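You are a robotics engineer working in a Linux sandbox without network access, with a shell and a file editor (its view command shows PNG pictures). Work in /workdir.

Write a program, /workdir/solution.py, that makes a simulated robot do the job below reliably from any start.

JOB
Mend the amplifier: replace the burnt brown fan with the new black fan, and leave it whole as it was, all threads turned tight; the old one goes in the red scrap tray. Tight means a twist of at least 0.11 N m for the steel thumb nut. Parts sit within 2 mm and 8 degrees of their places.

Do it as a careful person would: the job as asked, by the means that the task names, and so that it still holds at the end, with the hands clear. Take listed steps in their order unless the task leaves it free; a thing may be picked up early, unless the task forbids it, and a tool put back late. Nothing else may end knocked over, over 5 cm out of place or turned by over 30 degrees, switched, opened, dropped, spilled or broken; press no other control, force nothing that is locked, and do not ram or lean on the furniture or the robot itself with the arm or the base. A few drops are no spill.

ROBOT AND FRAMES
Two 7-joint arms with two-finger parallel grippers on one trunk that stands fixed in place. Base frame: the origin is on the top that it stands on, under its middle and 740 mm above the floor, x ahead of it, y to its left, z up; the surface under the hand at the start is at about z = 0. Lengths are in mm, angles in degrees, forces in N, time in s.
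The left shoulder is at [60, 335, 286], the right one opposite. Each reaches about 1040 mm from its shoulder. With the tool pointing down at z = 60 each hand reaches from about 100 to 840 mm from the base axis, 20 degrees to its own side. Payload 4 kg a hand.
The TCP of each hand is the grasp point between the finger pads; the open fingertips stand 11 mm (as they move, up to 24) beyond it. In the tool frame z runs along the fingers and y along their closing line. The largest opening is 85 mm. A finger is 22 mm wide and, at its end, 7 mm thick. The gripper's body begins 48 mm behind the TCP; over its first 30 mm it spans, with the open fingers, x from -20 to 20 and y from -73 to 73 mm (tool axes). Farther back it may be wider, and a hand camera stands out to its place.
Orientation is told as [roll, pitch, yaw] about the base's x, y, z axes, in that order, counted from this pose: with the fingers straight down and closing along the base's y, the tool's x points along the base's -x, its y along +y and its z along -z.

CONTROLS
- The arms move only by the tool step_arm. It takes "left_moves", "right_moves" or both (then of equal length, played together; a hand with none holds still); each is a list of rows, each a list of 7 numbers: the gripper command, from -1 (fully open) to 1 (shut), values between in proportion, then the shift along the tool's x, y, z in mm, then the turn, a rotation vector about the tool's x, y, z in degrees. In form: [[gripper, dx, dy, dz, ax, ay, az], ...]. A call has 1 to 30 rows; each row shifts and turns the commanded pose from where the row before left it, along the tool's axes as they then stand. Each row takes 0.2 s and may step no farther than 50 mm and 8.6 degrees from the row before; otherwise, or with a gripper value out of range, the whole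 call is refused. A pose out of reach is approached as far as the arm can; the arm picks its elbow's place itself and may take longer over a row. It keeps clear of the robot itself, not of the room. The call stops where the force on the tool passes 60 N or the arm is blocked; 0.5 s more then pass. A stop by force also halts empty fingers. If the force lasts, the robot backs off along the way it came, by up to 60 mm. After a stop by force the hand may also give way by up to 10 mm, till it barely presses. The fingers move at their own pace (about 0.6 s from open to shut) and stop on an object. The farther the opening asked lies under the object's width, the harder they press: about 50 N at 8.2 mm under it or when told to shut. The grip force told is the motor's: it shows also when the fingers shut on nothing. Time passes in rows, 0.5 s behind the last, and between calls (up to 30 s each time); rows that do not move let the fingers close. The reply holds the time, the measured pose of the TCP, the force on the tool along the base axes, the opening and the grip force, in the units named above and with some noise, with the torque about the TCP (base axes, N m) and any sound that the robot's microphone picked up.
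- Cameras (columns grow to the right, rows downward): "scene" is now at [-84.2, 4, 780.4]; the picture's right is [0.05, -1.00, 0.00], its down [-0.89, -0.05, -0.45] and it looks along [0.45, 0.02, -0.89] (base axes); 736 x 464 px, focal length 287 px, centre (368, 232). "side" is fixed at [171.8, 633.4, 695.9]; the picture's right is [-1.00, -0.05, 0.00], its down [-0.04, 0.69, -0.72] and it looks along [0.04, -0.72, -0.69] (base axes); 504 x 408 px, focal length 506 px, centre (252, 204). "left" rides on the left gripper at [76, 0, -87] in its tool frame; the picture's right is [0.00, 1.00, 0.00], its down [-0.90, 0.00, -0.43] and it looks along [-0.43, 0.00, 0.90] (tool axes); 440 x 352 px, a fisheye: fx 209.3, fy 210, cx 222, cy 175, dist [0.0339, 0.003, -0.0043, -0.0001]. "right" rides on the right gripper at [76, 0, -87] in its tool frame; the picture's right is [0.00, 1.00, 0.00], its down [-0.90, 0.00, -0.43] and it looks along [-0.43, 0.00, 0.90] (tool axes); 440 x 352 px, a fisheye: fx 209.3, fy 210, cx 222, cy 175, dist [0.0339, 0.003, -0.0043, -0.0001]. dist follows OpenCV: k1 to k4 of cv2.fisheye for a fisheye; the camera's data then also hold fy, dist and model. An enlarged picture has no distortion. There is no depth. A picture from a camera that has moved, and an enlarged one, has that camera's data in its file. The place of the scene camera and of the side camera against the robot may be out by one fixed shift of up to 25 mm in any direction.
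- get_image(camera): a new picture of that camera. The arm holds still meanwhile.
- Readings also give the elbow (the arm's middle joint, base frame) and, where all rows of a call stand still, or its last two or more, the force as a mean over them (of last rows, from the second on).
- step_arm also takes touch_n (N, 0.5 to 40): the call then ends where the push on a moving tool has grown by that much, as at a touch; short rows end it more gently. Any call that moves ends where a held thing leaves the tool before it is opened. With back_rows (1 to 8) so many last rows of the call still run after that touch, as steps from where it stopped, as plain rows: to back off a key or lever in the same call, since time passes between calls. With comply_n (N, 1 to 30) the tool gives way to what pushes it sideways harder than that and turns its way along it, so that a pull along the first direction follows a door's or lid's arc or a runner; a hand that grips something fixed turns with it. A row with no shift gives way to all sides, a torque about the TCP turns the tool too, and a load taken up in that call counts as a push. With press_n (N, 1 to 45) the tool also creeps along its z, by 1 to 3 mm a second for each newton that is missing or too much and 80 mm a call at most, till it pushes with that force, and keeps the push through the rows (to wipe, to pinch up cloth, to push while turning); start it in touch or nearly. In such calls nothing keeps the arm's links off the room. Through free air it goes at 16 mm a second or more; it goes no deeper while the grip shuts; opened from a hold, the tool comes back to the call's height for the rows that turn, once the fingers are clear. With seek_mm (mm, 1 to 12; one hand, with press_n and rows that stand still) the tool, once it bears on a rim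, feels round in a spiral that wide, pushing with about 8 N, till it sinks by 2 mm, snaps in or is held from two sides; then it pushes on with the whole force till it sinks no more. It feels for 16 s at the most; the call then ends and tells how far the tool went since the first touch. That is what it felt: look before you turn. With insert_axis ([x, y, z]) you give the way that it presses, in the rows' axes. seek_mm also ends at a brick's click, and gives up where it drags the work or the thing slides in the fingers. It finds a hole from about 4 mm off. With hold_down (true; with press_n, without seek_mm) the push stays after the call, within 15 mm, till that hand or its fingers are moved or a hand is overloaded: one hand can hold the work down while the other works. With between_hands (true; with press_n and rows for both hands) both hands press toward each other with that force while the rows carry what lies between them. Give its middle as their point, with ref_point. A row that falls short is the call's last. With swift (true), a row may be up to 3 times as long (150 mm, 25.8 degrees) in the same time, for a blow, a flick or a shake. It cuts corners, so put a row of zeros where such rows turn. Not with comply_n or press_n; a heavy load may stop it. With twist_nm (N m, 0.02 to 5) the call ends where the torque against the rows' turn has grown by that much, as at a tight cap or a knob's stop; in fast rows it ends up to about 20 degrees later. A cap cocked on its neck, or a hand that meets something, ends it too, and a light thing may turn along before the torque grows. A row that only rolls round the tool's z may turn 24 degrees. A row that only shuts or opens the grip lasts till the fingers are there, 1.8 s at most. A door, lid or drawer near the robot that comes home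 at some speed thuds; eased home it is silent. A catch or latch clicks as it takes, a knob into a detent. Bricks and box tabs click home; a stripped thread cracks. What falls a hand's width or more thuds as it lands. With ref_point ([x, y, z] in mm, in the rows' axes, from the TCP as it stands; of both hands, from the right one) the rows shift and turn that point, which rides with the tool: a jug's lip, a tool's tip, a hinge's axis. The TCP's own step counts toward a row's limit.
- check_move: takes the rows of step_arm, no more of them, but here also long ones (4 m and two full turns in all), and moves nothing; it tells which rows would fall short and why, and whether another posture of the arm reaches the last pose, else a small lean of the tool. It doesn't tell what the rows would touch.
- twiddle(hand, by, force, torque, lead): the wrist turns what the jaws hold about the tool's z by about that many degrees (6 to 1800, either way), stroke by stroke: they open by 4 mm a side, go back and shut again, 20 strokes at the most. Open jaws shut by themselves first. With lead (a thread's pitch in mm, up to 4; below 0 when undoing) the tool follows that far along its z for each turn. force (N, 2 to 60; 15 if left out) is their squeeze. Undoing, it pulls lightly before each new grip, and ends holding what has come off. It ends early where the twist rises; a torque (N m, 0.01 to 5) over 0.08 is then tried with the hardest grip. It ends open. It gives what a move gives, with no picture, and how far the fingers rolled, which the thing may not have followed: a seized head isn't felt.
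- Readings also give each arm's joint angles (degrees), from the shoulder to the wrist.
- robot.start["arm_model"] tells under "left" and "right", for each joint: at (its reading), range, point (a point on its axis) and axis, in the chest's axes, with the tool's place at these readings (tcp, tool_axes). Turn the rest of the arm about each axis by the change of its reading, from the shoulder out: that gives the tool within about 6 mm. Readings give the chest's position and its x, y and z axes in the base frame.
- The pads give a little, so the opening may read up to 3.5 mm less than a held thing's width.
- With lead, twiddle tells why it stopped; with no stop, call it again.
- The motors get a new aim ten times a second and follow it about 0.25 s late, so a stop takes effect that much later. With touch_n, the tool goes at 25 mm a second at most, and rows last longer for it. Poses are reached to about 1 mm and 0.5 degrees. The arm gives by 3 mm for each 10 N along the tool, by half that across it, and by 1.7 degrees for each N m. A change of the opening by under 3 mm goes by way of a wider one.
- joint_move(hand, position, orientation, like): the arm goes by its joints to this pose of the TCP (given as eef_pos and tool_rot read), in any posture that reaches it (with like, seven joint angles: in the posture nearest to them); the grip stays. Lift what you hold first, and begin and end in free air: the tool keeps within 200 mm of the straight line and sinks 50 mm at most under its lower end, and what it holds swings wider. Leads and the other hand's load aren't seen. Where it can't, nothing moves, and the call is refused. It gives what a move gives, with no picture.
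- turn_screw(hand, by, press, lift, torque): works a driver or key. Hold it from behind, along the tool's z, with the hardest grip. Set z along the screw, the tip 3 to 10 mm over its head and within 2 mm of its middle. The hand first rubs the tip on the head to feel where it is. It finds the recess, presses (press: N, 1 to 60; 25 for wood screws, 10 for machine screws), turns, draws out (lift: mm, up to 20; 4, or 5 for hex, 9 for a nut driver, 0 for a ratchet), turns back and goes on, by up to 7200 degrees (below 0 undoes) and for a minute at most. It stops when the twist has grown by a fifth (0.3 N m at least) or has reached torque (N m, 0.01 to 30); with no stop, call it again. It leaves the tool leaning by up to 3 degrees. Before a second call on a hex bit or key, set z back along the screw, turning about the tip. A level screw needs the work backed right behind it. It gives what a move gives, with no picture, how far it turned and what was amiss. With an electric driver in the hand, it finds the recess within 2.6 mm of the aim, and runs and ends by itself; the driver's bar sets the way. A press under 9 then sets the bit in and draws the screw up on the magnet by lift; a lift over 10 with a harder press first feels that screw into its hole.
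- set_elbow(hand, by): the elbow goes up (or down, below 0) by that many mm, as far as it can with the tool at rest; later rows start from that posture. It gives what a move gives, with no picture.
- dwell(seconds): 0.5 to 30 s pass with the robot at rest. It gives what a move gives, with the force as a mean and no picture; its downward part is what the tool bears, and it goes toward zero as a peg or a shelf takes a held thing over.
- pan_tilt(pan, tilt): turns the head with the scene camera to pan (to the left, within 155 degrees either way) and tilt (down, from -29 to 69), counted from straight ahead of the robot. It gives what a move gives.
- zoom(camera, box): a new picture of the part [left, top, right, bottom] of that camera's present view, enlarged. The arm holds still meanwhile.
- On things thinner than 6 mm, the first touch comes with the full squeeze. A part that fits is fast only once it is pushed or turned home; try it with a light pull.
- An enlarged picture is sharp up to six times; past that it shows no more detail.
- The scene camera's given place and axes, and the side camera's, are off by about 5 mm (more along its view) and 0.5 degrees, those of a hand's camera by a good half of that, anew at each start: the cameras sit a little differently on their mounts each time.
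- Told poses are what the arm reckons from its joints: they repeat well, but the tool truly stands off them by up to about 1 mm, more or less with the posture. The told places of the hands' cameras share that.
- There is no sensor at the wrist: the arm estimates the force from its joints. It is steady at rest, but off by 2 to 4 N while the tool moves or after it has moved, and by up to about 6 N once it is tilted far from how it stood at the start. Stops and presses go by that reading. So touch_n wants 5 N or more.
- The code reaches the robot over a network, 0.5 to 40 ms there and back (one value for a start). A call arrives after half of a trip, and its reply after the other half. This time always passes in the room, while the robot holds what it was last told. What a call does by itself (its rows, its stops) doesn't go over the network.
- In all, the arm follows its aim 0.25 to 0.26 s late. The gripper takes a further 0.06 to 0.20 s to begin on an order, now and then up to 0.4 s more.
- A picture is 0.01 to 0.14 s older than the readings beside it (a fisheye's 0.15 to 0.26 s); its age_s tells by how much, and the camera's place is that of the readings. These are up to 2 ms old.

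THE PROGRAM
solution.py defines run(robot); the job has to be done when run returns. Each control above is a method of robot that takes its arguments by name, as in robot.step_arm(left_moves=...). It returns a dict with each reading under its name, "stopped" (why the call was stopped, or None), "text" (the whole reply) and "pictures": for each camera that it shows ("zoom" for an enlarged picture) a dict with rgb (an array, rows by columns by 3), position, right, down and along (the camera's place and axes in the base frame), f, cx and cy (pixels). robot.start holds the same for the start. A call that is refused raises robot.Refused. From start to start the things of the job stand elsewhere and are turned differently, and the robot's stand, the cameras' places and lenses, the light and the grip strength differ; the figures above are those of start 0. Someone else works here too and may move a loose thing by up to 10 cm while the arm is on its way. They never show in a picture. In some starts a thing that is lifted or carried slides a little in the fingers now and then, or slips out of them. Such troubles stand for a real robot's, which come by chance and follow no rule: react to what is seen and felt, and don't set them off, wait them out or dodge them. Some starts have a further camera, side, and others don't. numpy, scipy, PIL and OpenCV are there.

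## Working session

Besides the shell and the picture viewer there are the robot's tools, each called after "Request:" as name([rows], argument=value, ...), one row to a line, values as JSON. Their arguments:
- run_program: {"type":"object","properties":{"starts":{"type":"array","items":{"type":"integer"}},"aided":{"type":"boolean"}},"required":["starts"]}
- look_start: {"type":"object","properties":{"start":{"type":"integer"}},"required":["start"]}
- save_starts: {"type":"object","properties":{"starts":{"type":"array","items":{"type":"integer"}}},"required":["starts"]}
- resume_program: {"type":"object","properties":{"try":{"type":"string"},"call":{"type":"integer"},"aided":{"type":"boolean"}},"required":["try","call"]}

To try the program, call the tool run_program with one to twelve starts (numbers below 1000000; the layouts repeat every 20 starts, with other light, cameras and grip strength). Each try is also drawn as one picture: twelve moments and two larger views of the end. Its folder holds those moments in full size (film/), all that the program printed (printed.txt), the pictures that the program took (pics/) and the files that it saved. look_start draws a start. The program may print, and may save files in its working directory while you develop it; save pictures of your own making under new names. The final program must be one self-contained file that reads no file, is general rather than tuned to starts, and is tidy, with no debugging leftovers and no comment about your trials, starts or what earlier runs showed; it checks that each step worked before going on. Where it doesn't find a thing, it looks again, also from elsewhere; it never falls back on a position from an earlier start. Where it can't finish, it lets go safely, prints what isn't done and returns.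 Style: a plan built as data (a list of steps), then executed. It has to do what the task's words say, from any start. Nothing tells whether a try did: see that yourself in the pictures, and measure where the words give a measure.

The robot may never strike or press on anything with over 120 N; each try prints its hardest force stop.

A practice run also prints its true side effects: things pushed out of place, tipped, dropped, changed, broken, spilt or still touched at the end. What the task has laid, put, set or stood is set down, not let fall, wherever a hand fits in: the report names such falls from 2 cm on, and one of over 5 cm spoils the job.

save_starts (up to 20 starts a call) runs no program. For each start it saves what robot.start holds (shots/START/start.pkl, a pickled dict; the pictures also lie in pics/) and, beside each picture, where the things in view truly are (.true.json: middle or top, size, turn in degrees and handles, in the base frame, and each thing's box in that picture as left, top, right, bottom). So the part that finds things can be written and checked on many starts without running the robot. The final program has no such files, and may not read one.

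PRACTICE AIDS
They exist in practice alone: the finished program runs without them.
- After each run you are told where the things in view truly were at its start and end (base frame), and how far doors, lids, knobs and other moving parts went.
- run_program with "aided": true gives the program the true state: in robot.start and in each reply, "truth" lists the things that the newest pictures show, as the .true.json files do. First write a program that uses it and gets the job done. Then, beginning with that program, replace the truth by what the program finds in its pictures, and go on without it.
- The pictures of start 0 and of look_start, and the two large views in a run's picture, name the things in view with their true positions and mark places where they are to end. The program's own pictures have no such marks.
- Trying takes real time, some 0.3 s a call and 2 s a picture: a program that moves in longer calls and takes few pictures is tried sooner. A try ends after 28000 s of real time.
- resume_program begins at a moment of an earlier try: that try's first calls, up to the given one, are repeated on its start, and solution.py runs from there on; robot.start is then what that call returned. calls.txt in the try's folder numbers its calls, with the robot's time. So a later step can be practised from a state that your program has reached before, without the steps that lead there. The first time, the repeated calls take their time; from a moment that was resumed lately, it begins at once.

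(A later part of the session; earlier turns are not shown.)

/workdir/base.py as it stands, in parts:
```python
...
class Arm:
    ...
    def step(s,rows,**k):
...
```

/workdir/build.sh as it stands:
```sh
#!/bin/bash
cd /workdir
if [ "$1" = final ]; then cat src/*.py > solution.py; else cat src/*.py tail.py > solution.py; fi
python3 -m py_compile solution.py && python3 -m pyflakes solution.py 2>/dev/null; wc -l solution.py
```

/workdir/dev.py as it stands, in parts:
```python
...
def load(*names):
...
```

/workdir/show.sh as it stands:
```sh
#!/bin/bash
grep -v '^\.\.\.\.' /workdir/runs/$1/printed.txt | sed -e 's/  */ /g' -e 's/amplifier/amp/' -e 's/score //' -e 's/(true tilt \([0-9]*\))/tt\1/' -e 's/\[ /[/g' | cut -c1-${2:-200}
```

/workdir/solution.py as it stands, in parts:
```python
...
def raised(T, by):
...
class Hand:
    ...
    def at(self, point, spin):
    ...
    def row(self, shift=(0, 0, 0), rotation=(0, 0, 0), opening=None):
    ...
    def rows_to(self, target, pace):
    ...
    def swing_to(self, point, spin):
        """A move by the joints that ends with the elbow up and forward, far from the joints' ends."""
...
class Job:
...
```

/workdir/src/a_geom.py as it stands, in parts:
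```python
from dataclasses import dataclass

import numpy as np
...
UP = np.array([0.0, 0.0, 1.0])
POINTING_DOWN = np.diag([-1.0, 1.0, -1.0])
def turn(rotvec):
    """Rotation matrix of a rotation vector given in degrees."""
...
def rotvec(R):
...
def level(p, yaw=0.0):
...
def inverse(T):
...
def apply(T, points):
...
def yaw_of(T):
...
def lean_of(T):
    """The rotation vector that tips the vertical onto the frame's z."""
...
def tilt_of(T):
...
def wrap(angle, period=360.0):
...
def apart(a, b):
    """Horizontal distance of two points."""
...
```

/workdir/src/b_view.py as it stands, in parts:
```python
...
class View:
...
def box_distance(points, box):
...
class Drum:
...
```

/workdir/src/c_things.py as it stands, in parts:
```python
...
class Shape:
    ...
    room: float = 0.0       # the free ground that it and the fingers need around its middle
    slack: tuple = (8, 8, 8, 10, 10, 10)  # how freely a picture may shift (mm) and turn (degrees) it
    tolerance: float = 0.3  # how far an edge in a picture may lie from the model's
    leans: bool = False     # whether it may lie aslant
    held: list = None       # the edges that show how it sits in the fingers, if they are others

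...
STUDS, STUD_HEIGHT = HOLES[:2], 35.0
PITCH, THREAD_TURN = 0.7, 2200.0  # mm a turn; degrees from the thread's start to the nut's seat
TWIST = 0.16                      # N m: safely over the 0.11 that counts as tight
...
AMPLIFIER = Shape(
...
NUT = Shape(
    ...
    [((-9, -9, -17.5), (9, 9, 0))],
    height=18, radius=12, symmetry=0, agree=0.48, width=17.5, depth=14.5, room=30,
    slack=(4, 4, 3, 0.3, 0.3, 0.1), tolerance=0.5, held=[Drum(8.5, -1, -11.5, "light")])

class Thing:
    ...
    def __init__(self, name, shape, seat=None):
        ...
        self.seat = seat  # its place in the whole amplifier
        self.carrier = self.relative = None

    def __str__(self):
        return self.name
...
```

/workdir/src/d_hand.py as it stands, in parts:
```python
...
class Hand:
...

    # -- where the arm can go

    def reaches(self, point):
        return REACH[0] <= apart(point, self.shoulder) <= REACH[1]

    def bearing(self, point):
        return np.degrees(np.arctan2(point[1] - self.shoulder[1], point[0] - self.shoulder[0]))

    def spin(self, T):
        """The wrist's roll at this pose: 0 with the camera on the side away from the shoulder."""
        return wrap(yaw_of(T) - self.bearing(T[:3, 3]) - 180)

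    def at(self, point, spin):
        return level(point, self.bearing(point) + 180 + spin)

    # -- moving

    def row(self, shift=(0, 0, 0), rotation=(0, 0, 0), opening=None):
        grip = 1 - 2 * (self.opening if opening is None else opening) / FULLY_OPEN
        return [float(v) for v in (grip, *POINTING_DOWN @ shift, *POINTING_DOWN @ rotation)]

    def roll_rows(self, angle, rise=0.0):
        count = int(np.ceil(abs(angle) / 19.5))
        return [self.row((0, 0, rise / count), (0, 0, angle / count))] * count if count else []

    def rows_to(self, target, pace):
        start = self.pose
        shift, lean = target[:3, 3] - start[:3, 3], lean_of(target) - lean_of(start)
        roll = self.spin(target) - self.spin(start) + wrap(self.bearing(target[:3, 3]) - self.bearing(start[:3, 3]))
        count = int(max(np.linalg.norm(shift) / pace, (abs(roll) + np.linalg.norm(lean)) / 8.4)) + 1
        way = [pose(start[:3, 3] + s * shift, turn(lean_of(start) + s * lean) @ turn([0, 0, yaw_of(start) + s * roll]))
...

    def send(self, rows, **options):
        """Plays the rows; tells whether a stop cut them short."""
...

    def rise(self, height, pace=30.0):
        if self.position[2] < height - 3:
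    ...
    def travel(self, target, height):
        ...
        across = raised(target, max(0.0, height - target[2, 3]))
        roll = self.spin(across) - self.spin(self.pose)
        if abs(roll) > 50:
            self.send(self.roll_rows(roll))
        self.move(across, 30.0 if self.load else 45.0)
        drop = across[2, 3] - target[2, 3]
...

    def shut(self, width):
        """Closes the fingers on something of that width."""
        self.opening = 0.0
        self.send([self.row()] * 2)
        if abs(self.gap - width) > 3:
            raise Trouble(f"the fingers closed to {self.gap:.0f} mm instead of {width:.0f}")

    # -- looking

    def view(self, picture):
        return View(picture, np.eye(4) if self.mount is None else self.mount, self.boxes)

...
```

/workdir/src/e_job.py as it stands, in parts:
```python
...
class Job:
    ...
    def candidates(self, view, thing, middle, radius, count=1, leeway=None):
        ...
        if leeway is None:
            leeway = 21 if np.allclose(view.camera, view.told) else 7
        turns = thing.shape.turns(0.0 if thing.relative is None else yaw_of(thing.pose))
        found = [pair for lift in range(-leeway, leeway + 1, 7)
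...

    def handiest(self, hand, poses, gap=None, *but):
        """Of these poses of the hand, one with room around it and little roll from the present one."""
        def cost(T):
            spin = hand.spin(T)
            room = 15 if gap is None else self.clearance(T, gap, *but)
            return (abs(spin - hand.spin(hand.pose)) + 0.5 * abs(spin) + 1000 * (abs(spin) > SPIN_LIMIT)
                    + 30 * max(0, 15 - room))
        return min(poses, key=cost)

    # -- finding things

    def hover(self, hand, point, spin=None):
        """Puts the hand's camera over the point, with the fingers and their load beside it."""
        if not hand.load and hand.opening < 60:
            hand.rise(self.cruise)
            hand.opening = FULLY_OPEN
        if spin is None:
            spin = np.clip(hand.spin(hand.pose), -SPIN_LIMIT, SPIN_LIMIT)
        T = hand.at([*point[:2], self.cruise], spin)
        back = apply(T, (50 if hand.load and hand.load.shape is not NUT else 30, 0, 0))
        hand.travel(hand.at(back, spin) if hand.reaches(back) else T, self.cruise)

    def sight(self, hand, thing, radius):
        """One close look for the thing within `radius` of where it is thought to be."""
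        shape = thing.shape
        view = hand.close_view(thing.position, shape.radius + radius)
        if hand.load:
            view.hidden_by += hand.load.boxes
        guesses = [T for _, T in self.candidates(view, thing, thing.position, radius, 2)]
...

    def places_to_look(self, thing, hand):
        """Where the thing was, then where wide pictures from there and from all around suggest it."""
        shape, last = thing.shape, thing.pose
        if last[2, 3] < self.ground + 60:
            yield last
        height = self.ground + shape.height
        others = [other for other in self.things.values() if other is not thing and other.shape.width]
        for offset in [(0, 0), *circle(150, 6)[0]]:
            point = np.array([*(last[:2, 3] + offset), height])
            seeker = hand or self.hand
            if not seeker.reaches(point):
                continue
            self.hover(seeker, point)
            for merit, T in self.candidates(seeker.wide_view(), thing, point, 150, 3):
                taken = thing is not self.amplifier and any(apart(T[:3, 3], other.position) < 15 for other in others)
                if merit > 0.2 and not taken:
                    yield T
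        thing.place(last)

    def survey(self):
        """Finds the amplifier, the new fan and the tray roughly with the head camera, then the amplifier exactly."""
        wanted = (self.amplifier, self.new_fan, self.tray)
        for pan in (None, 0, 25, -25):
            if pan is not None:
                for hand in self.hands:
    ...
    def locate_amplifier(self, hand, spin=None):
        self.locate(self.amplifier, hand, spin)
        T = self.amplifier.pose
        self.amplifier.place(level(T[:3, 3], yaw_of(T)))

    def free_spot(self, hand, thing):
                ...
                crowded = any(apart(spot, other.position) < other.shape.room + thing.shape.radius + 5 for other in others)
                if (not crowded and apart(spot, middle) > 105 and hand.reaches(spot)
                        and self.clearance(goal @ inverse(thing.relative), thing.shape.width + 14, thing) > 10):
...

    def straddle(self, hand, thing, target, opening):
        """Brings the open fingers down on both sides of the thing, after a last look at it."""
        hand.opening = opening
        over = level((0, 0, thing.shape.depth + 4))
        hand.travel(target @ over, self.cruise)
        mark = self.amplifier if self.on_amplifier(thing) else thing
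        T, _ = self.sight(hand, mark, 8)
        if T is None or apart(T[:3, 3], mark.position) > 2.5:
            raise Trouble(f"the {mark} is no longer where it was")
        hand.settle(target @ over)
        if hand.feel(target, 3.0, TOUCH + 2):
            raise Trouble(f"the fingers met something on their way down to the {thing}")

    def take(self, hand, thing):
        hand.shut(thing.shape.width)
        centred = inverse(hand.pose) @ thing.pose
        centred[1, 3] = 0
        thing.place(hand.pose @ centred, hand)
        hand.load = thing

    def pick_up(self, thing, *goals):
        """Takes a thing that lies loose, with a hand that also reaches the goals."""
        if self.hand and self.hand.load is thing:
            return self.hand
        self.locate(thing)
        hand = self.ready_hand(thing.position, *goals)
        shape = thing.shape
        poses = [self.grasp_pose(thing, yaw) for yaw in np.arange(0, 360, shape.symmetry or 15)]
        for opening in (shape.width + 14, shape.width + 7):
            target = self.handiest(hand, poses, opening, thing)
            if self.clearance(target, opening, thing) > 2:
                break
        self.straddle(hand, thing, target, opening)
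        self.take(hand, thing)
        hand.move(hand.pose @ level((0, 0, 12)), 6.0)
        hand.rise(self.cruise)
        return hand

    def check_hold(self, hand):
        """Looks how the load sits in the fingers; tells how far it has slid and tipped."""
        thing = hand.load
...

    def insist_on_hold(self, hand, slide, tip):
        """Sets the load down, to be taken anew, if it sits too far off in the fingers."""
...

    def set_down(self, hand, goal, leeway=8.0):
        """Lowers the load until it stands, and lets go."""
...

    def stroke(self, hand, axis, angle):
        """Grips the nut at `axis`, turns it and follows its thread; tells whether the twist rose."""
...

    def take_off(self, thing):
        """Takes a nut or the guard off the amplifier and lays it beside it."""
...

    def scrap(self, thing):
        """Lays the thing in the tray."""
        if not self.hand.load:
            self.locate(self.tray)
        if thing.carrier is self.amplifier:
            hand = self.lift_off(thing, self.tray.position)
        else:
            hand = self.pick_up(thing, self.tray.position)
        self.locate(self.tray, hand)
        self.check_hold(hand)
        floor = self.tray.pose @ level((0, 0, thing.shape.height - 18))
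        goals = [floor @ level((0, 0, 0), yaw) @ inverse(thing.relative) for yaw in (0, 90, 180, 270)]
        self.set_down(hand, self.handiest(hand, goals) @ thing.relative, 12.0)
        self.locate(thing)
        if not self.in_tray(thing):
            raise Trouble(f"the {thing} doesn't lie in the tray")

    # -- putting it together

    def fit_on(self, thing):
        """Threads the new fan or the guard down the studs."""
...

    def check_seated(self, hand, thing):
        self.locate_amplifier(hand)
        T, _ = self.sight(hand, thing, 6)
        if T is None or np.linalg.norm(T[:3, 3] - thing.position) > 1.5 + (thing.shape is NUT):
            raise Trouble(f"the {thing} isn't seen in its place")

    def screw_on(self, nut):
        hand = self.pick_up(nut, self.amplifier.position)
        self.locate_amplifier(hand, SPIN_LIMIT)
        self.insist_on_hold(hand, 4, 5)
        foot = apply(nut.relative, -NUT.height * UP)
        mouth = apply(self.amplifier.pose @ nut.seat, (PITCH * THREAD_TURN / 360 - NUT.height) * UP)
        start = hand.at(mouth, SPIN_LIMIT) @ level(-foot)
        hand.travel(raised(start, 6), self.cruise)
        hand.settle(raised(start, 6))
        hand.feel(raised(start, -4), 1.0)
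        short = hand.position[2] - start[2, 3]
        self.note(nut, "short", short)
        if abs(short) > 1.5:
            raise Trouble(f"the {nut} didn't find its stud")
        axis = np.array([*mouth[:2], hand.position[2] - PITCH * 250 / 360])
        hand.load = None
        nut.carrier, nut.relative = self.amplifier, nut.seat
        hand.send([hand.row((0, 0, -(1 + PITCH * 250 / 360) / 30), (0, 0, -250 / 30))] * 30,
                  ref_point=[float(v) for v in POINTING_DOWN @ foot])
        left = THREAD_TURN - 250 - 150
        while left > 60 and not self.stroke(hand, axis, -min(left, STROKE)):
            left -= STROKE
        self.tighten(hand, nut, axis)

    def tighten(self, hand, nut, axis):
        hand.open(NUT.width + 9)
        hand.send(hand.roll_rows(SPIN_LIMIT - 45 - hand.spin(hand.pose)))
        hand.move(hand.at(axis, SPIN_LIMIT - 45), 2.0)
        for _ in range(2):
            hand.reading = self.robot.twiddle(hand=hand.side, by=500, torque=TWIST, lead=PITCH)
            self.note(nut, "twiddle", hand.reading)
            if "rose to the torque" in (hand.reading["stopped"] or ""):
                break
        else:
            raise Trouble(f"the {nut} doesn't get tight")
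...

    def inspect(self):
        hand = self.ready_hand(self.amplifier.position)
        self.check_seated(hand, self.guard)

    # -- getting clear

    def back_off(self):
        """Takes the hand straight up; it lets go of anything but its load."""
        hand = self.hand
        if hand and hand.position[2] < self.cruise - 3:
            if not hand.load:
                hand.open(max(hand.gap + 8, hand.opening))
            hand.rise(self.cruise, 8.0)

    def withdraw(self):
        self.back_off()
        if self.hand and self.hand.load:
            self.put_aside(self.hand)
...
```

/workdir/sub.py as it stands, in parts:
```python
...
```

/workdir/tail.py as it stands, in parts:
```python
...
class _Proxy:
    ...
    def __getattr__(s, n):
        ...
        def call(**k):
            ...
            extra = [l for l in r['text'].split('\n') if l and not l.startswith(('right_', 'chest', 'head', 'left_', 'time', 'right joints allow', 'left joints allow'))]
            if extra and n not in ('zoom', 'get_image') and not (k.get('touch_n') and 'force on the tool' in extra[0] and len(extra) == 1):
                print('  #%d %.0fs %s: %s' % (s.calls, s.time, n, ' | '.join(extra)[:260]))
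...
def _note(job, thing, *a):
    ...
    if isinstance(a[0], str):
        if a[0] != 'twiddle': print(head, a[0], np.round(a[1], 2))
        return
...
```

```bash
cd /workdir; grep -l "at its end" runs/016*/printed.txt; for r in runs/016*; do echo $r; grep -h "twiddle:" $r/printed.txt | cut -c1-150; done; f=$(grep -l "at its end" runs/016*/printed.txt | head -1); grep -B8 -m1 -A3 "at its end" $f | cut -c1-260
```

```text
runs/016_start1/printed.txt
runs/016_start13/printed.txt
runs/016_start3/printed.txt
runs/016_start7/printed.txt
runs/016_start0
runs/016_start1
  #256 522s twiddle: fingers rolled: 338.0 | strokes: 4 | stopped: the twist at the wrist rose to the torque asked for
  #290 606s twiddle: fingers rolled: 500.0 | strokes: 4
  #291 641s twiddle: fingers rolled: 500.0 | strokes: 4
runs/016_start10
runs/016_start11
  #263 522s twiddle: fingers rolled: 124.0 | strokes: 3 | stopped: the twist at the wrist rose to the torque asked for
  #321 665s twiddle: fingers rolled: 121.0 | strokes: 3 | stopped: the twist at the wrist rose to the torque asked for
runs/016_start12
  #239 499s twiddle: fingers rolled: 500.0 | strokes: 4
  #240 515s twiddle: fingers rolled: 123.0 | strokes: 3 | stopped: the twist at the wrist rose to the torque asked for
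  #301 660s twiddle: fingers rolled: 119.0 | strokes: 3 | stopped: the twist at the wrist rose to the torque asked for
runs/016_start13
  #216 435s twiddle: fingers rolled: 500.0 | strokes: 4
  #217 470s twiddle: fingers rolled: 500.0 | strokes: 4
runs/016_start3
  #234 472s twiddle: fingers rolled: 500.0 | strokes: 4
  #235 507s twiddle: fingers rolled: 500.0 | strokes: 4
runs/016_start4
  #276 524s twiddle: fingers rolled: 119.0 | strokes: 3 | stopped: the twist at the wrist rose to the torque asked for
runs/016_start5
runs/016_start7
  #238 447s twiddle: fingers rolled: 500.0 | strokes: 4
  #239 481s twiddle: fingers rolled: 500.0 | strokes: 4
runs/016_start8
  #236 487s twiddle: fingers rolled: 500.0 | strokes: 4
  #237 528s twiddle: fingers rolled: 391.0 | strokes: 5 | stopped: the twist at the wrist rose to the torque asked for
  #315 706s twiddle: fingers rolled: 500.0 | strokes: 4
  #316 723s twiddle: fingers rolled: 115.0 | strokes: 3 | stopped: the twist at the wrist rose to the torque asked for
runs/016_start9
  #232 473s twiddle: fingers rolled: 500.0 | strokes: 4
  #233 512s twiddle: fingers rolled: 362.0 | strokes: 5 | stopped: the twist at the wrist rose to the torque asked for
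  #286 624s twiddle: fingers rolled: 500.0 | strokes: 4
  #287 659s twiddle: fingers rolled: 500.0 | strokes: 4
  #286 569s step_arm: stopped in row 4 (right hand): the torque grew by the amount asked; the commanded pose is now the measured one
  #290 606s twiddle: fingers rolled: 500.0 | strokes: 4
  #291 641s twiddle: fingers rolled: 500.0 | strokes: 4
Trying to screw the second nut tight: the second nut doesn't get tight.
== screw the second nut tight  #293 644s
  #297 647s second nut score 0.33 at [357.57  72.46  25.64] yaw -2.0 tilt 0.0 ERR [ 48.57  30.46 -67.36] yaw -30.0 (true tilt 0)
  #299 649s second nut score 0.39 at [302.4   -8.37  39.54] yaw -2.0 tilt 0.0 ERR [-44.6   -9.37 -51.46] yaw 40.0 (true tilt 0)
  #301 650s second nut score 0.34 at [309.23  72.86  39.94] yaw -2.0 tilt 0.0 ERR [  0.23  30.86 -53.06] yaw -30.0 (true tilt 0)
  #302 651s step_arm: right hand out of reach, approached as far as the arm can: row 2 (row 2: joint 6, 7 at its end (1 is at the shoulder); short by 23.0 mm and 1.0 degrees)
Trying to screw the second nut tight: the right hand didn't get where it should.
== screw the second nut tight  #302 651s
  #304 652s second nut score 0.33 at [305.02  55.22  32.66] yaw -2.0 tilt 0.0 ERR [ -3.98  13.22 -60.34] yaw -30.0 (true tilt 0)
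```

```bash
cd /workdir; cat > x1.py <<'E'
import time
np.set_printoptions(precision=1, suppress=True, linewidth=220)
def run(robot):
    job=Job(robot); R,L=job.hands
    first=True
    for x,y in ((380,450),(300,600),(150,680)):
        try:
            L.swing_to([x,y,320],-90); R.swing_to([329,20,150],0); print('park',x,y,np.round(L.reading['left_elbow']),L.reading['left_joint angles'])
            for p in ([204,251,35],[170,280,35]):
              for s in (-130,-90,-45,0,45,90,130):
                T=R.at(p,s); t0=time.time()
                rows=R.rows_to(raised(T,100),45); r=robot.check_move(right_moves=rows+[R.row((0,0,-100))])
                if first: print({k:v for k,v in r.items() if k!='pictures'}); first=False
                print(p,s,len(rows),'%.1fs'%(time.time()-t0),r['text'][:260].replace('\n',' | '))
        except Exception as e: print(x,y,e)
    print('.'*1500)
E
cat src/*.py x1.py > solution.py
```

```text
(no output)
```

Request:
run_program(starts=[0], aided=true)

```text
start 0: the program ran to its end; ended at 16 s after 48 calls; force stops 0; side effects: none; picture: runs/018_start0/film.png
truly, at the start (base frame, mm): new black fan middle [204.0, 251.0, 16.0], turned 114.0 degrees; grey fan guard middle [329.0, 20.0, 69.0], turned -90.0 degrees; steel thumb nut middle [309.0, 40.0, 82.0], turned -90.0 degrees; steel thumb nut middle [349.0, 0.0, 82.0], turned -90.0 degrees; burnt brown fan middle [329.0, 20.0, 55.0], turned -90.0 degrees; red scrap tray top [319.0, -195.0, 14.0], turned -90.0 degrees; red scrap tray middle [319.0, -194.0, 21.0], turned -90.0 degrees; amplifier heat sink middle [329.0, 20.0, 43.0], turned -90.0 degrees; beige work board middle [346.0, 70.0, 6.0], turned -82.0 degrees; red trackball ball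 middle [602.0, 366.0, 24.0], turned -6.0 degrees; small white dish middle [602.0, 366.0, 10.0], turned -6.0 degrees; folded teal t-shirt middle [330.0, -453.0, 29.0], turned -179.0 degrees
truly, at the end (base frame, mm): new black fan middle [204.0, 251.0, 16.0], turned 114.0 degrees; grey fan guard middle [329.0, 20.0, 69.0], turned -90.0 degrees; steel thumb nut middle [309.0, 40.0, 82.0], turned -90.0 degrees; steel thumb nut middle [349.0, 0.0, 82.0], turned -90.0 degrees; burnt brown fan middle [329.0, 20.0, 55.0], turned -90.0 degrees; red scrap tray top [319.0, -195.0, 14.0], turned -90.0 degrees; amplifier heat sink middle [329.0, 20.0, 43.0], turned -90.0 degrees; beige work board middle [346.0, 70.0, 6.0], turned -82.0 degrees; red scrap tray middle [319.0, -194.0, 21.0], turned -90.0 degrees; teal t-shirt middle [329.0, 518.0, 44.0], its own corners (two of the hem, then the upper outer ends) [[235.0, 510.0, 3.0], [339.0, 536.0, 2.0], [248.0, 392.0, 12.0], [260.0, 577.0, 1.0]], the middle of its top edge [438.0, 486.0, 4.0], 12% lying open
he robot's body; short by 12.0 mm and 1.0 degrees; no clear posture reaches the last pose from here; it does with the tool turned by [3.0, 15.0, 0.0] degrees about the base axes)
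[170, 280, 35] 45 9 0.6s right hand would fall short: row 9, 10 (row 9: the arm would meet the other arm; short by 34.0 mm and 8.0 degrees; no clear posture reaches the last pose from here; it does with the tool turned by [-9.0, 12.0, 0.0] degrees about the base axes)
[170, 280, 35] 90 14 0.8s right hand would fall short: row 13, 14, 15 (row 13: the arm would meet the other arm; short by 22.0 mm and 8.0 degrees; no clear posture reaches the last pose from here; it does with the tool turned by [12.0, 9.0, 0.0] degrees about the base axes)
[170, 280, 35] 130 19 0.9s right hand would fall short: row 18, 19, 20 (row 18: the arm would meet the other arm; short by 7.0 mm and 4.0 degrees; no clear posture reaches the last pose from here; it does with the tool turned by [-8.0, 13.0, 0.0] degrees about the base axes)
............................................................................................................................................................................................................................................................................................................................................................................................................................................................................................................................................................................................................................................................................................................................................................................................................................................................................................................................................................................................................................................................................................................................................................................................................................................................................................................................................................................................................................................................................................................................................................
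```

```bash
cd /workdir; ./show.sh 018_start0 900 | head -2;  ./show.sh 018_start0 900 | tail -n +3 | sed -e 's/right hand would fall short/SHORT/' -e 's/the arm would meet/meet/' -e 's/short by/by/' -e 's/no clear posture reaches the last pose from here/NOPOST/' -e 's/it does with the tool turned by/lean/' -e 's/degrees about the base axes//' | cut -c1-170
```

```text
park 380 450 [92. 355. 705.] [-30.0, 5.6, -10.1, 98.4, 0.9, 76.4, 90.2]
{'stopped': None, 'text': 'every row is in reach', 'every row is in reach': '', 'truth': [{'name': 'new black fan', 'centre': [204.0, 251.0, 16.0], 'size': [50.0, 50.0, 20.0], 'yaw': 114.0, 'tilt': 11, 'foot_top_z': [0.0, 32.0]}, {'name': 'grey fan guard', 'centre': [329.0, 20.0, 69.0], 'size': [50.0, 50.0, 8.0], 'yaw': -90.0, 'tilt': 0, 'foot_top_z': [65.0, 73.0]}, {'name': 'steel thumb nut', 'centre': [309.0, 40.0, 82.0], 'size': [18.0, 18.0, 18.0], 'yaw': -90.0, 'tilt': 0, 'foot_top_z': [73.0, 91.0]}, {'name': 'steel thumb nut', 'centre': [349.0, 0.0, 82.0], 'size': [18.0, 18.0, 18.0], 'yaw': -90.0, 'tilt': 0, 'foot_top_z': [73.0, 91.0]}, {'name': 'burnt brown fan', 'centre': [329.0, 20.0, 55.0], 'size': [50.0, 50.0, 20.0], 'yaw': -90.0, 'tilt': 0, 'foot_top_z': [45.0, 65.0]}, {'name': 'red scrap tray', 'top': [319.0, -195.0, 14.0], 'size': [92.0, 92.0], 'yaw': -90.0}, {'name': 'amp h
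[204, 251, 35] -130 13 1.0s every row is in reach
[204, 251, 35] -90 8 0.2s every row is in reach
[204, 251, 35] -45 6 0.2s every row is in reach
[204, 251, 35] 0 6 0.2s every row is in reach
[204, 251, 35] 45 9 0.2s every row is in reach
[204, 251, 35] 90 14 0.2s every row is in reach
[204, 251, 35] 130 19 0.2s every row is in reach
[170, 280, 35] -130 13 0.2s every row is in reach
[170, 280, 35] -90 8 0.2s every row is in reach
[170, 280, 35] -45 7 0.6s SHORT: row 7, 8 (row 7: meet the robot's body; by 5.0 mm and 0.0 degrees; NOPOST; lean [12.0, 9.0, 0.0] )
[170, 280, 35] 0 7 0.7s SHORT: row 7, 8 (row 7: meet the robot's body; by 11.0 mm and 1.0 degrees; NOPOST; lean [3.0, 15.0, 0.0] )
[170, 280, 35] 45 9 0.7s SHORT: row 9, 10 (row 9: meet the other arm; by 34.0 mm and 8.0 degrees; NOPOST; lean [-9.0, 12.0, 0.0] )
[170, 280, 35] 90 14 0.8s SHORT: row 13, 14, 15 (row 13: meet the other arm; by 22.0 mm and 8.0 degrees; NOPOST; lean [12.0, 9.0, 0.0] )
[170, 280, 35] 130 19 0.9s SHORT: row 18, 19, 20 (row 18: meet the other arm; by 13.0 mm and 7.0 degrees; NOPOST; lean [-8.0, 13.0, 0.0] )
park 300 600 [85. 382. 703.] [-58.3, 8.0, -10.9, 95.6, 1.3, 76.5, 89.4]
[204, 251, 35] -130 13 0.2s every row is in reach
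[204, 251, 35] -90 8 0.2s every row is in reach
[204, 251, 35] -45 6 0.2s every row is in reach
[204, 251, 35] 0 6 0.2s every row is in reach
[204, 251, 35] 45 9 0.2s every row is in reach
[204, 251, 35] 90 14 0.2s every row is in reach
[204, 251, 35] 130 19 0.2s every row is in reach
[170, 280, 35] -130 13 0.2s every row is in reach
[170, 280, 35] -90 8 0.2s every row is in reach
[170, 280, 35] -45 7 0.6s SHORT: row 7, 8 (row 7: meet the robot's body; by 5.0 mm and 0.0 degrees; NOPOST; lean [12.0, 9.0, 0.0] )
[170, 280, 35] 0 7 0.6s SHORT: row 7, 8 (row 7: meet the robot's body; by 12.0 mm and 1.0 degrees; NOPOST; lean [3.0, 15.0, 0.0] )
[170, 280, 35] 45 9 0.6s SHORT: row 9, 10 (row 9: meet the other arm; by 35.0 mm and 8.0 degrees; NOPOST; lean [-9.0, 12.0, 0.0] )
[170, 280, 35] 90 14 0.8s SHORT: row 13, 14, 15 (row 13: meet the other arm; by 23.0 mm and 9.0 degrees; NOPOST; lean [12.0, 9.0, 0.0] )
[170, 280, 35] 130 19 0.8s SHORT: row 18, 19, 20 (row 18: meet the other arm; by 11.0 mm and 6.0 degrees; NOPOST; lean [-8.0, 13.0, 0.0] )
park 150 680 [71. 384. 703.] [-73.1, 7.4, 3.3, 96.1, -0.5, 76.3, 91.3]
[204, 251, 35] -130 13 0.2s every row is in reach
[204, 251, 35] -90 8 0.2s every row is in reach
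[204, 251, 35] -45 6 0.2s every row is in reach
[204, 251, 35] 0 6 0.2s every row is in reach
[204, 251, 35] 45 9 0.2s every row is in reach
[204, 251, 35] 90 14 0.2s every row is in reach
[204, 251, 35] 130 19 0.2s every row is in reach
[170, 280, 35] -130 13 0.2s every row is in reach
[170, 280, 35] -90 8 0.2s every row is in reach
[170, 280, 35] -45 7 0.6s SHORT: row 7, 8 (row 7: meet the robot's body; by 5.0 mm and 0.0 degrees; NOPOST; lean [12.0, 9.0, 0.0] )
[170, 280, 35] 0 7 0.6s SHORT: row 7, 8 (row 7: meet the robot's body; by 12.0 mm and 1.0 degrees; NOPOST; lean [3.0, 15.0, 0.0] )
[170, 280, 35] 45 9 0.6s SHORT: row 9, 10 (row 9: meet the other arm; by 34.0 mm and 8.0 degrees; NOPOST; lean [-9.0, 12.0, 0.0] )
[170, 280, 35] 90 14 0.8s SHORT: row 13, 14, 15 (row 13: meet the other arm; by 22.0 mm and 8.0 degrees; NOPOST; lean [12.0, 9.0, 0.0] )
[170, 280, 35] 130 19 0.9s SHORT: row 18, 19, 20 (row 18: meet the other arm; by 7.0 mm and 4.0 degrees; NOPOST; lean [-8.0, 13.0, 0.0] )
```

```bash
cd /workdir; cp -r src v/src_016; cat > /tmp/ed.py <<'E'
import sys; sys.path.insert(0,'/workdir')
from sub import sub, between
H='/workdir/src/d_hand.py'
between(H,'    # -- where the arm can go','    # -- moving','''    # -- where the arm can go

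    def reaches(self, point):
        other_shoulder = self.shoulder * (1, -1, 1)
        return REACH[0] <= apart(point, self.shoulder) <= REACH[1] and apart(point, other_shoulder) > 120

    def bearing(self, point):
        return np.degrees(np.arctan2(point[1] - self.shoulder[1], point[0] - self.shoulder[0]))

    def spin_at(self, T):
        """The wrist's roll at this pose: 0 with the camera on the side away from the shoulder."""
        return wrap(yaw_of(T) - self.bearing(T[:3, 3]) - 180)

    @property
    def spin(self):
        """The wrist's present roll; the last joint tells which way round it is wound."""
        joint = -self.outward * self.reading[self.side + "_joint angles"][6]
        return joint + wrap(self.spin_at(self.pose) - joint)

    def at(self, point, spin):
        return level(point, self.bearing(point) + 180 + spin)

    def can_travel(self, target, height):
        """Asks the robot whether the arm would get to the target by way of that height."""
        up = raised(self.pose, max(0.0, height - self.position[2]))
        rolled = [up @ level((0, 0, 0), roll) for roll in np.linspace(0, self.spin_at(target) - self.spin, 4)]
        rows = self.rows_along([self.pose, *rolled, raised(target, max(0.0, height - target[2, 3])), target])
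        return "fall short" not in self.robot.check_move(**{self.side + "_moves": rows})["text"]

''')
between(H,'    def rows_to(self','    def send(self','''    def rows_along(self, way):
        steps = [inverse(a) @ b for a, b in zip(way, way[1:])]
        return [self.row(step[:3, 3], rotvec(step[:3, :3])) for step in steps]

    def rows_to(self, target, pace):
        start = self.pose
        shift, lean = target[:3, 3] - start[:3, 3], lean_of(target) - lean_of(start)
        roll = wrap(yaw_of(target) - yaw_of(start))
        count = int(max(np.linalg.norm(shift) / pace, (abs(roll) + np.linalg.norm(lean)) / 8.4)) + 1
        return self.rows_along([pose(start[:3, 3] + s * shift,
                                     turn(lean_of(start) + s * lean) @ turn([0, 0, yaw_of(start) + s * roll]))
                                for s in np.linspace(0, 1, count + 1)])

''')
sub(H,[('''        roll = self.spin(across) - self.spin(self.pose)
        if abs(roll) > 50:
            self.send(self.roll_rows(roll))
''','''        if abs(self.spin_at(across) - self.spin) > 50:
            self.roll_to(self.spin_at(across))
'''),
('''    def rise(self, height, pace=30.0):''','''    def roll_to(self, spin):
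        self.send([self.row()] + self.roll_rows(spin - self.spin))

    def lift_elbow(self):
        self.reading = self.robot.set_elbow(hand=self.side, by=300)

    def rise(self, height, pace=30.0):'''),
('''        return View(picture, np.eye(4) if self.mount is None else self.mount, self.boxes)''',
'''        """The picture, with its camera placed by the hand's own reading."""
        picture = {**picture, "position": apply(self.pose, self.lens_place[:3, 3])}
        return View(picture, np.eye(4) if self.mount is None else self.mount, self.boxes)'''),
])
T='/workdir/src/c_things.py'
sub(T,[('''    slack: tuple = (8, 8, 8, 10, 10, 10)  # how freely a picture may shift (mm) and turn (degrees) it
''','''    slack: tuple = (8, 8, 8, 10, 10, 10)  # how freely a picture may shift (mm) and turn (degrees) it
    held_slack: tuple = (3, 3, 3, 4, 4, 4)  # the same in the fingers
'''),
('room=30,\n    slack=(4, 4, 3, 0.3, 0.3, 0.1), tolerance=0.5, held=[Drum(8.5, -1, -11.5, "light")])',
 'room=36,\n    slack=(4, 4, 0.3, 0.3, 0.3, 0.1), held_slack=(0.15, 0.15, 3, 3, 3, 0.1), tolerance=0.5,\n    held=[Drum(8.5, -1, -11.5, "light")])'),
('PITCH, THREAD_TURN = 0.7, 2200.0','PITCH, THREAD_TURN = 0.7, 2170.0'),
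('''        self.carrier = self.relative = None
''','''        self.carrier = self.relative = None
        self.not_at = []  # places where the fingers have looked for it in vain
'''),
])
J='/workdir/src/e_job.py'
sub(J,[('''            leeway = 21 if np.allclose(view.camera, view.told) else 7
''','''            leeway = 21 if np.allclose(view.camera, view.told) else 0 if thing.shape is NUT else 7
'''),
])
between(J,'    def handiest(self','    def sight(self','''    def handiest(self, hand, poses, gap=None, *but):
        """Of these poses of the hand, one in reach with room around it and little roll from the present one."""
        def cost(T):
            spin = hand.spin_at(T)
            room = 15 if gap is None else self.clearance(T, gap, *but)
            return (abs(spin - hand.spin) + 0.5 * abs(spin) + 1000 * (abs(spin) > SPIN_LIMIT)
                    + 30 * max(0, 15 - room))
        return self.first_in_reach(hand, sorted(poses, key=cost))

    def first_in_reach(self, hand, poses):
        for T in poses:
            if hand.can_travel(T, self.cruise):
                return T
        raise Trouble(f"the {hand.side} hand can't get there")

    # -- finding things

    def hover(self, hand, point, spin=None):
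        """Puts the hand's camera over the point, with the fingers and their load beside it."""
        if not hand.load and hand.opening < 60:
            hand.rise(self.cruise)
            hand.opening = FULLY_OPEN
        aside = 50 if hand.load and hand.load.shape is not NUT else 30
        spins = (np.clip(hand.spin, -SPIN_LIMIT, SPIN_LIMIT) if spin is None else spin, 0, -110, 110)
        backs = [apply(hand.at([*point[:2], self.cruise], spin), (aside, 0, 0)) for spin in spins]
        hand.travel(self.first_in_reach(hand, map(hand.at, backs, spins)), self.cruise)

''')
between(J,'    def places_to_look(self','    def survey(self','''    def places_to_look(self, thing, hand):
        """Where the thing was, then where wide pictures from there and from all around suggest it."""
        shape, last = thing.shape, thing.pose
        if last[2, 3] < self.ground + 60 and not thing.not_at:
            yield last
        for offset in [(0, 0), *circle(150, 6)[0]]:
            point = np.array([*(last[:2, 3] + offset), self.ground + shape.height])
            seeker = hand or self.hand
            if not seeker.reaches(point):
                continue
            self.hover(seeker, point)
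            found = [T for merit, T in self.candidates(seeker.wide_view(), thing, point, 150, 12)
                     if merit > 0.2 and self.could_be(thing, T[:3, 3])]
            yield from found[:3]
        thing.place(last)

    def could_be(self, thing, point):
        """Whether the thing could lie there, where no other thing is and no search was in vain."""
        others = [other for other in self.things.values() if other is not thing and other is not self.tray
                  and not (self.on_amplifier(thing) and self.on_amplifier(other))]
        return (all(box_distance(point - UP, box) > 2 for other in others for box in other.boxes)
                and all(apart(point, place) > 10 for place in thing.not_at))

''')
sub(J,[('apart(spot, middle) > 105','apart(spot, middle) > 120')])
between(J,'    def straddle(self','    def insist_on_hold(self','''    def straddle(self, hand, thing, target, opening):
        """Brings the open fingers down on both sides of the thing, after a last look at it."""
        hand.opening = opening
        over = level((0, 0, thing.shape.depth + 4))
        hand.travel(target @ over, self.cruise)
        mark = self.amplifier if self.on_amplifier(thing) else thing
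        T, _ = self.sight(hand, mark, 8)
        if T is None or apart(T[:3, 3], mark.position) > 2.5:
            raise Trouble(f"the {mark} is no longer where it was")
        hand.settle(target @ over)
        if hand.feel(target, 3.0, TOUCH + 2):
            raise Trouble(f"the fingers met something on their way down to the {thing}")

    def centre(self, hand, nut, target, opening):
        """Feels the ground beside a loose nut and pinches it, so that a grip crosswise has it on the hand's axis.

        Tells whether there was room to turn the hand for that grip.
        """
        hand.opening = opening
        hand.travel(raised(target, NUT.height + 4), self.cruise)
        touched = hand.feel(raised(target, -16), 3.0)
        ground = hand.position[2] - fingertip(hand.gap)
        if not touched or ground > self.ground + 9:
            raise Trouble(f"the fingers didn't feel the ground beside the {nut}")
        nut.place(level([*hand.position[:2], ground + NUT.height], yaw_of(hand.pose)))
        hand.move(self.grasp_pose(nut), 3.0)
        roll = -90 if hand.spin > 0 else 90
        if min(self.clearance(self.grasp_pose(nut, share * roll), opening, nut) for share in (0.5, 1)) < 1:
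            return False
        self.pinch(hand, nut)
        hand.open(opening)
        nut.place(level([*hand.position[:2], nut.position[2]], yaw_of(hand.pose)))
        hand.move(self.grasp_pose(nut, roll))
        hand.settle(self.grasp_pose(nut, roll))
        return True

    def pinch(self, hand, thing):
        if not hand.shut(thing.shape.width):
            if thing.carrier is None:
                thing.not_at.append(thing.position)
            raise Trouble(f"the fingers closed to {hand.gap:.0f} mm on what should be the {thing}")

    def take(self, hand, thing):
        """Grips the thing; the pads square it and draw it to their middle."""
        self.pinch(hand, thing)
        held = inverse(hand.pose) @ thing.pose
        square = yaw_of(held) - wrap(yaw_of(held), 90)
        thing.carrier, hand.load = hand, thing
        thing.relative = pose(held[:3, 3] * (1, 0, 1), turn(lean_of(held) * (0, 1, 0)) @ turn((0, 0, square)))
        thing.not_at.clear()

    def choose_grasp(self, hand, thing):
        """A pose and an opening for the hand; it leans with the thing as far as the arm can."""
        shape = thing.shape
        for upright in (0, 0.5, 1):
            grip = thing.pose @ level((0, 0, -shape.depth))
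            grip[:3, :3] = turn(-upright * lean_of(grip)) @ grip[:3, :3]
            poses = [grip @ level((0, 0, fingertip(shape.width)), yaw) for yaw in np.arange(0, 360, shape.symmetry or 30)]
            for opening, room in ((shape.width + 14, 2), (shape.width + 7, -1)):
                with suppress(Trouble):
                    free = [T for T in poses if self.clearance(T, opening, thing) > room]
                    return self.handiest(hand, free, opening, thing), opening
        raise Trouble(f"the fingers can't get at the {thing}")

    def pick_up(self, thing, *goals):
        """Takes a thing that lies loose, with a hand that also reaches the goals."""
        if self.hand and self.hand.load is thing:
            return self.hand
        self.locate(thing)
        hand = self.ready_hand(thing.position, *goals)
        grasp = self.choose_grasp(hand, thing)
        crowded = False
        if thing.shape is NUT:
            crowded = not self.centre(hand, thing, *grasp)
        else:
            self.straddle(hand, thing, *grasp)
        self.take(hand, thing)
        hand.move(hand.pose @ level((0, 0, 12)), 6.0)
        hand.rise(self.cruise)
        if crowded:
            self.put_aside(hand)
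            return self.pick_up(thing, *goals)
        return hand

    def check_hold(self, hand):
        """Looks how the load sits in the fingers; tells whether that was made out."""
        thing, shape = hand.load, hand.load.shape
        before = thing.pose
        view = hand.close_view(thing.position, shape.radius + 10)
        guesses = [before @ pose((0, 0, -down), turn(hand.pose[:3, 1] @ before[:3, :3] * tip))
                   for tip in (0, -10, 10, -20, 20) for down in (0, 3, 6, -3, 9)]
        best, most = None, 0.0
        for guess in guesses:
            T, score = fit(view, shape.held or shape.edges, guess, shape.held_slack, (), shape.tolerance)
            if score > most + 0.03:
                best, most = T, score
            if most > 0.85:
                break
        self.note(thing, view, best, most)
        if most > 0.65:
            thing.place(thing.like_before(best), hand)
        return most > 0.65

''')
between(J,'    def insist_on_hold(self','    def set_down(self','''    def insist_on_hold(self, hand, tip):
        """Sets the load down, to be taken anew, if it hangs too low or tipped by over `tip` in the fingers."""
        thing = hand.load
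        seen = self.check_hold(hand)
        depth = fingertip(hand.gap) + thing.relative[2, 3]
        if not seen or depth < 0.45 * thing.shape.depth or tilt_of(thing.relative) > tip:
            self.put_aside(hand)
            raise Trouble(f"the {thing} had shifted in the fingers")

''')
between(J,'    def stroke(self','    def take_off(self','''    def thread_left(self, nut):
        """How many degrees the nut is from its seat."""
        return (nut.relative[2, 3] - nut.seat[2, 3]) * 360 / PITCH

    def reach_for_nut(self, nut, spin):
        hand = self.ready_hand(self.amplifier.position)
        self.locate_amplifier(hand, spin)
        self.straddle(hand, nut, hand.at(self.grasp_pose(nut)[:3, 3], spin), NUT.width + 14)
        return hand

    def stroke(self, hand, nut, angle):
        """Grips the nut on its stud, turns it and follows its thread."""
        start = hand.at(self.grasp_pose(nut)[:3, 3], np.sign(angle) * -SPIN_LIMIT)
        hand.opening = NUT.width + 9
        if abs(hand.spin_at(start) - hand.spin) > 5:
            hand.roll_to(hand.spin_at(start))
        rows = hand.rows_to(start, 2.0)
        hand.opening = 0.0
        rows += [hand.row(), hand.row((0, 0, -PRESS))] + hand.roll_rows(angle, PITCH * angle / 360)
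        if hand.send(rows + [hand.row((0, 0, PRESS))]):
            raise Trouble(f"the hand was stopped while it turned the {nut}")
        if abs(hand.gap - NUT.width) > 3:
            nut.place(nut.pose)
            raise Trouble(f"the {nut} isn't on its stud")
        nut.relative = raised(nut.relative, PITCH * angle / 360)

    def unscrew(self, nut):
        hand = self.reach_for_nut(nut, -SPIN_LIMIT)
        for spare in (100, 600, 1100):
            self.stroke(hand, nut, STROKE)
            while self.thread_left(nut) < THREAD_TURN + spare:
                self.stroke(hand, nut, STROKE)
            held = hand.pose
            hand.move(raised(held, 8), 3.0)
            if self.amplifier_stayed(hand):
                nut.place(hand.pose @ level((0, 0, NUT.depth - fingertip(NUT.width))), hand)
                hand.load = nut
                hand.rise(self.cruise)
                return hand
            hand.move(held, 3.0)
        raise Trouble(f"the {nut} doesn't come off")

''')
between(J,'    def fit_on(self','    def check_seated(self','''    def lower_onto_studs(self, hand, target, clear):
        """Lowers the load by feel from `clear` mm over the hand's target; tells how far short it stopped."""
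        thing = hand.load
        foot = -thing.shape.height * UP
        goal = apply(target @ thing.relative, foot)
        hand.travel(raised(target, clear + 6), self.cruise)
        hand.settle(raised(target, clear + 6))
        hand.feel(raised(target, -4), 2.0 if clear > 10 else 1.0)
        self.note(thing, "short", apply(thing.pose, foot) - goal)
        if apply(thing.pose, foot)[2] - goal[2] > 1:
            self.check_hold(hand)
        return apply(thing.pose, foot)[2] - goal[2]

    def fit_on(self, thing):
        """Threads the new fan or the guard down the studs."""
        if thing.carrier is not self.amplifier:
            hand = self.pick_up(thing, self.amplifier.position)
            seats = [thing.seat @ level((0, 0, 0), yaw) for yaw in (0, 90, 180, 270)]
            poses = [self.amplifier.pose @ seat @ inverse(thing.relative) for seat in seats]
            as_it_was = thing is self.guard and abs(hand.spin_at(poses[0])) < SPIN_LIMIT
            best = poses[0] if as_it_was else self.handiest(hand, poses)
            seat = next(seat for seat, T in zip(seats, poses) if T is best)
            self.locate_amplifier(hand, hand.spin_at(best))
            self.insist_on_hold(hand, 8)
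            short = self.lower_onto_studs(hand, self.amplifier.pose @ seat @ inverse(thing.relative),
                                          STUD_HEIGHT + thing.shape.height - seat[2, 3])
            if short > 2:
                raise Trouble(f"the {thing} stopped {short:.0f} mm over its seat")
            hand.open(thing.shape.width + 12)
            thing.carrier, thing.relative = self.amplifier, seat
            hand.rise(self.cruise)
        self.check_seated(self.hand, thing)

''')
between(J,'    def check_seated(self','    def inspect(self','''    def check_seated(self, hand, thing):
        self.locate_amplifier(hand)
        T, _ = self.sight(hand, thing, 6)
        if T is None or apart(T[:3, 3], thing.position) > 2 or abs(T[2, 3] - thing.position[2]) > 3:
            raise Trouble(f"the {thing} isn't seen in its place")

    def start_thread(self, nut):
        """Sets the nut on its stud and gives it a first turn, about its foot."""
        hand = self.pick_up(nut, self.amplifier.position)
        self.locate_amplifier(hand, SPIN_LIMIT)
        self.insist_on_hold(hand, 4)
        start = raised(nut.seat, PITCH * THREAD_TURN / 360)
        mouth = apply(self.amplifier.pose @ start, -NUT.height * UP)
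        foot = apply(nut.relative, -NUT.height * UP)
        if self.lower_onto_studs(hand, hand.at(mouth, SPIN_LIMIT) @ level(-foot), 0) > 1.4:
            raise Trouble(f"the {nut} didn't find its stud")
        angle, count = 250, 30
        hand.send([hand.row((0, 0, -(1 + PITCH * angle / 360) / count), (0, 0, -angle / count))] * count,
                  ref_point=[float(v) for v in POINTING_DOWN @ foot])
        hand.load = None
        nut.carrier, nut.relative = self.amplifier, raised(start, -PITCH * angle / 360)
        return hand

    def screw_on(self, nut):
        hand = self.reach_for_nut(nut, SPIN_LIMIT) if nut.carrier is self.amplifier else self.start_thread(nut)
        while self.thread_left(nut) > 200:
            self.stroke(hand, nut, -min(self.thread_left(nut) - 100, STROKE))
        self.tighten(hand, nut)

    def tighten(self, hand, nut):
        hand.opening = NUT.width + 9
        for _ in range(3):
            hand.roll_to(60)
            hand.move(hand.at(self.grasp_pose(nut)[:3, 3], 60), 2.0)
            hand.reading = self.robot.twiddle(hand=hand.side, by=400, torque=TWIST, lead=PITCH)
            self.note(nut, "twiddle", np.r_[self.thread_left(nut), hand.spin, hand.reading[hand.side + "_joint angles"]])
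            nut.relative = nut.seat
            if "rose to the torque" in (hand.reading["stopped"] or ""):
                break
        else:
            raise Trouble(f"the {nut} doesn't get tight")
        hand.open(NUT.width + 9)
        hand.rise(self.cruise)
        self.locate_amplifier(hand)
        proud = self.feel_height(hand, nut.pose, 5) - nut.position[2]
        self.note(nut, "proud", proud)
        if proud > 1.5:
            raise Trouble(f"the {nut} is tight {proud:.1f} mm over its seat")

''')
between(J,'    def inspect(self','    def withdraw(self','''    def inspect(self):
        """Looks that the guard still sits in its place and the old fan lies in the tray."""
        self.check_seated(self.ready_hand(self.amplifier.position), self.guard)
        self.scrap(self.old_fan)

    # -- getting clear

    def back_off(self):
        """Takes the hand straight up, with the elbow raised; it lets go of anything but its load."""
        hand = self.hand
        if hand:
            if not hand.load:
                hand.open(max(hand.gap + 8, hand.opening))
            hand.lift_elbow()
            hand.rise(self.cruise, 8.0)

''')
between(J,'    def scrap(self','    # -- putting it together','''    def scrap(self, thing):
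        """Lays the thing in the tray, unless it is seen to lie there."""
        if not self.hand.load:
            self.locate(self.tray)
        if thing.carrier is None:
            self.locate(thing)
            if self.in_tray(thing):
                return
        take = self.lift_off if thing.carrier is self.amplifier else self.pick_up
        hand = take(thing, self.tray.position)
        self.locate(self.tray, hand)
        self.check_hold(hand)
        floor = self.tray.pose @ level((0, 0, thing.shape.height - 18))
        goals = [floor @ level((0, 0, 0), yaw) @ inverse(thing.relative) for yaw in (0, 90, 180, 270)]
        self.set_down(hand, self.handiest(hand, goals) @ thing.relative, 12.0)
        self.locate(thing)
        if not self.in_tray(thing):
            raise Trouble(f"the {thing} doesn't lie in the tray")

''')
between(H,'    def shut(self','    # -- looking','''    def shut(self, width):
        """Closes the fingers; tells whether they hold something of that width."""
        self.opening = 0.0
        self.send([self.row()] * 2)
        return abs(self.gap - width) < 3

''')
sub('/workdir/src/a_geom.py',[('from dataclasses import dataclass\n','from contextlib import suppress\nfrom dataclasses import dataclass\n')])
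sub('/workdir/tail.py',[("        if a[0] != 'twiddle': print(head, a[0], np.round(a[1], 2))","        print(head, a[0], np.round(a[1], 2))"),
 ("n not in ('zoom', 'get_image')","n not in ('zoom', 'get_image') and not (n == 'check_move' and 'every row' in r['text'])")])
E
python3 /tmp/ed.py && ./build.sh; grep -n "\.spin(" src/*.py; grep -n "truth" tail.py
```

```text
1389 solution.py
11:        s._r = robot; s.truth = []; s.time = 0; s.calls = 0; s.last = None; s.start = robot.start; s.Refused = robot.Refused
18:                s.truth = r.get('truth') or []; s.last = list(r['pictures'].values())[0]
31:    c = [t for t in R.truth if t['name'] == name and 'centre' in t]
40:    _LOG.append(dict(name=thing.name, pic=R.last, mount=inverse(view.told) @ view.camera, hidden=view.hidden_by, expected=thing.pose, T=T, score=score, truth=t, call=R.calls,
```

```bash
cd /workdir; cat > /tmp/ed.py <<'E'
import sys; sys.path.insert(0,'/workdir')
from sub import sub, between
J='/workdir/src/e_job.py'
sub(J,[('''            if thing.carrier is None:
                thing.not_at.append(thing.position)
''','''            if thing.shape is NUT:
                thing.not_at.append(thing.position)
'''),
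('''            raise Trouble(f"the fingers didn't feel the ground beside the {nut}")''','''            nut.not_at.append(nut.position)
            raise Trouble(f"the fingers didn't feel the ground beside the {nut}")'''),
('apart(point, place) > 10','apart(point, place) > 5'),
('''        T = self.amplifier.pose
        self.amplifier.place(level(T[:3, 3], yaw_of(T)))
''','''        T, felt = self.amplifier.pose, self.ground + AMPLIFIER.height
        self.amplifier.place(level([*T[:2, 3], felt if abs(T[2, 3] - felt) < 4 else T[2, 3]], yaw_of(T)))
''')])
E
python3 /tmp/ed.py && ./build.sh
```

```text
1390 solution.py
```

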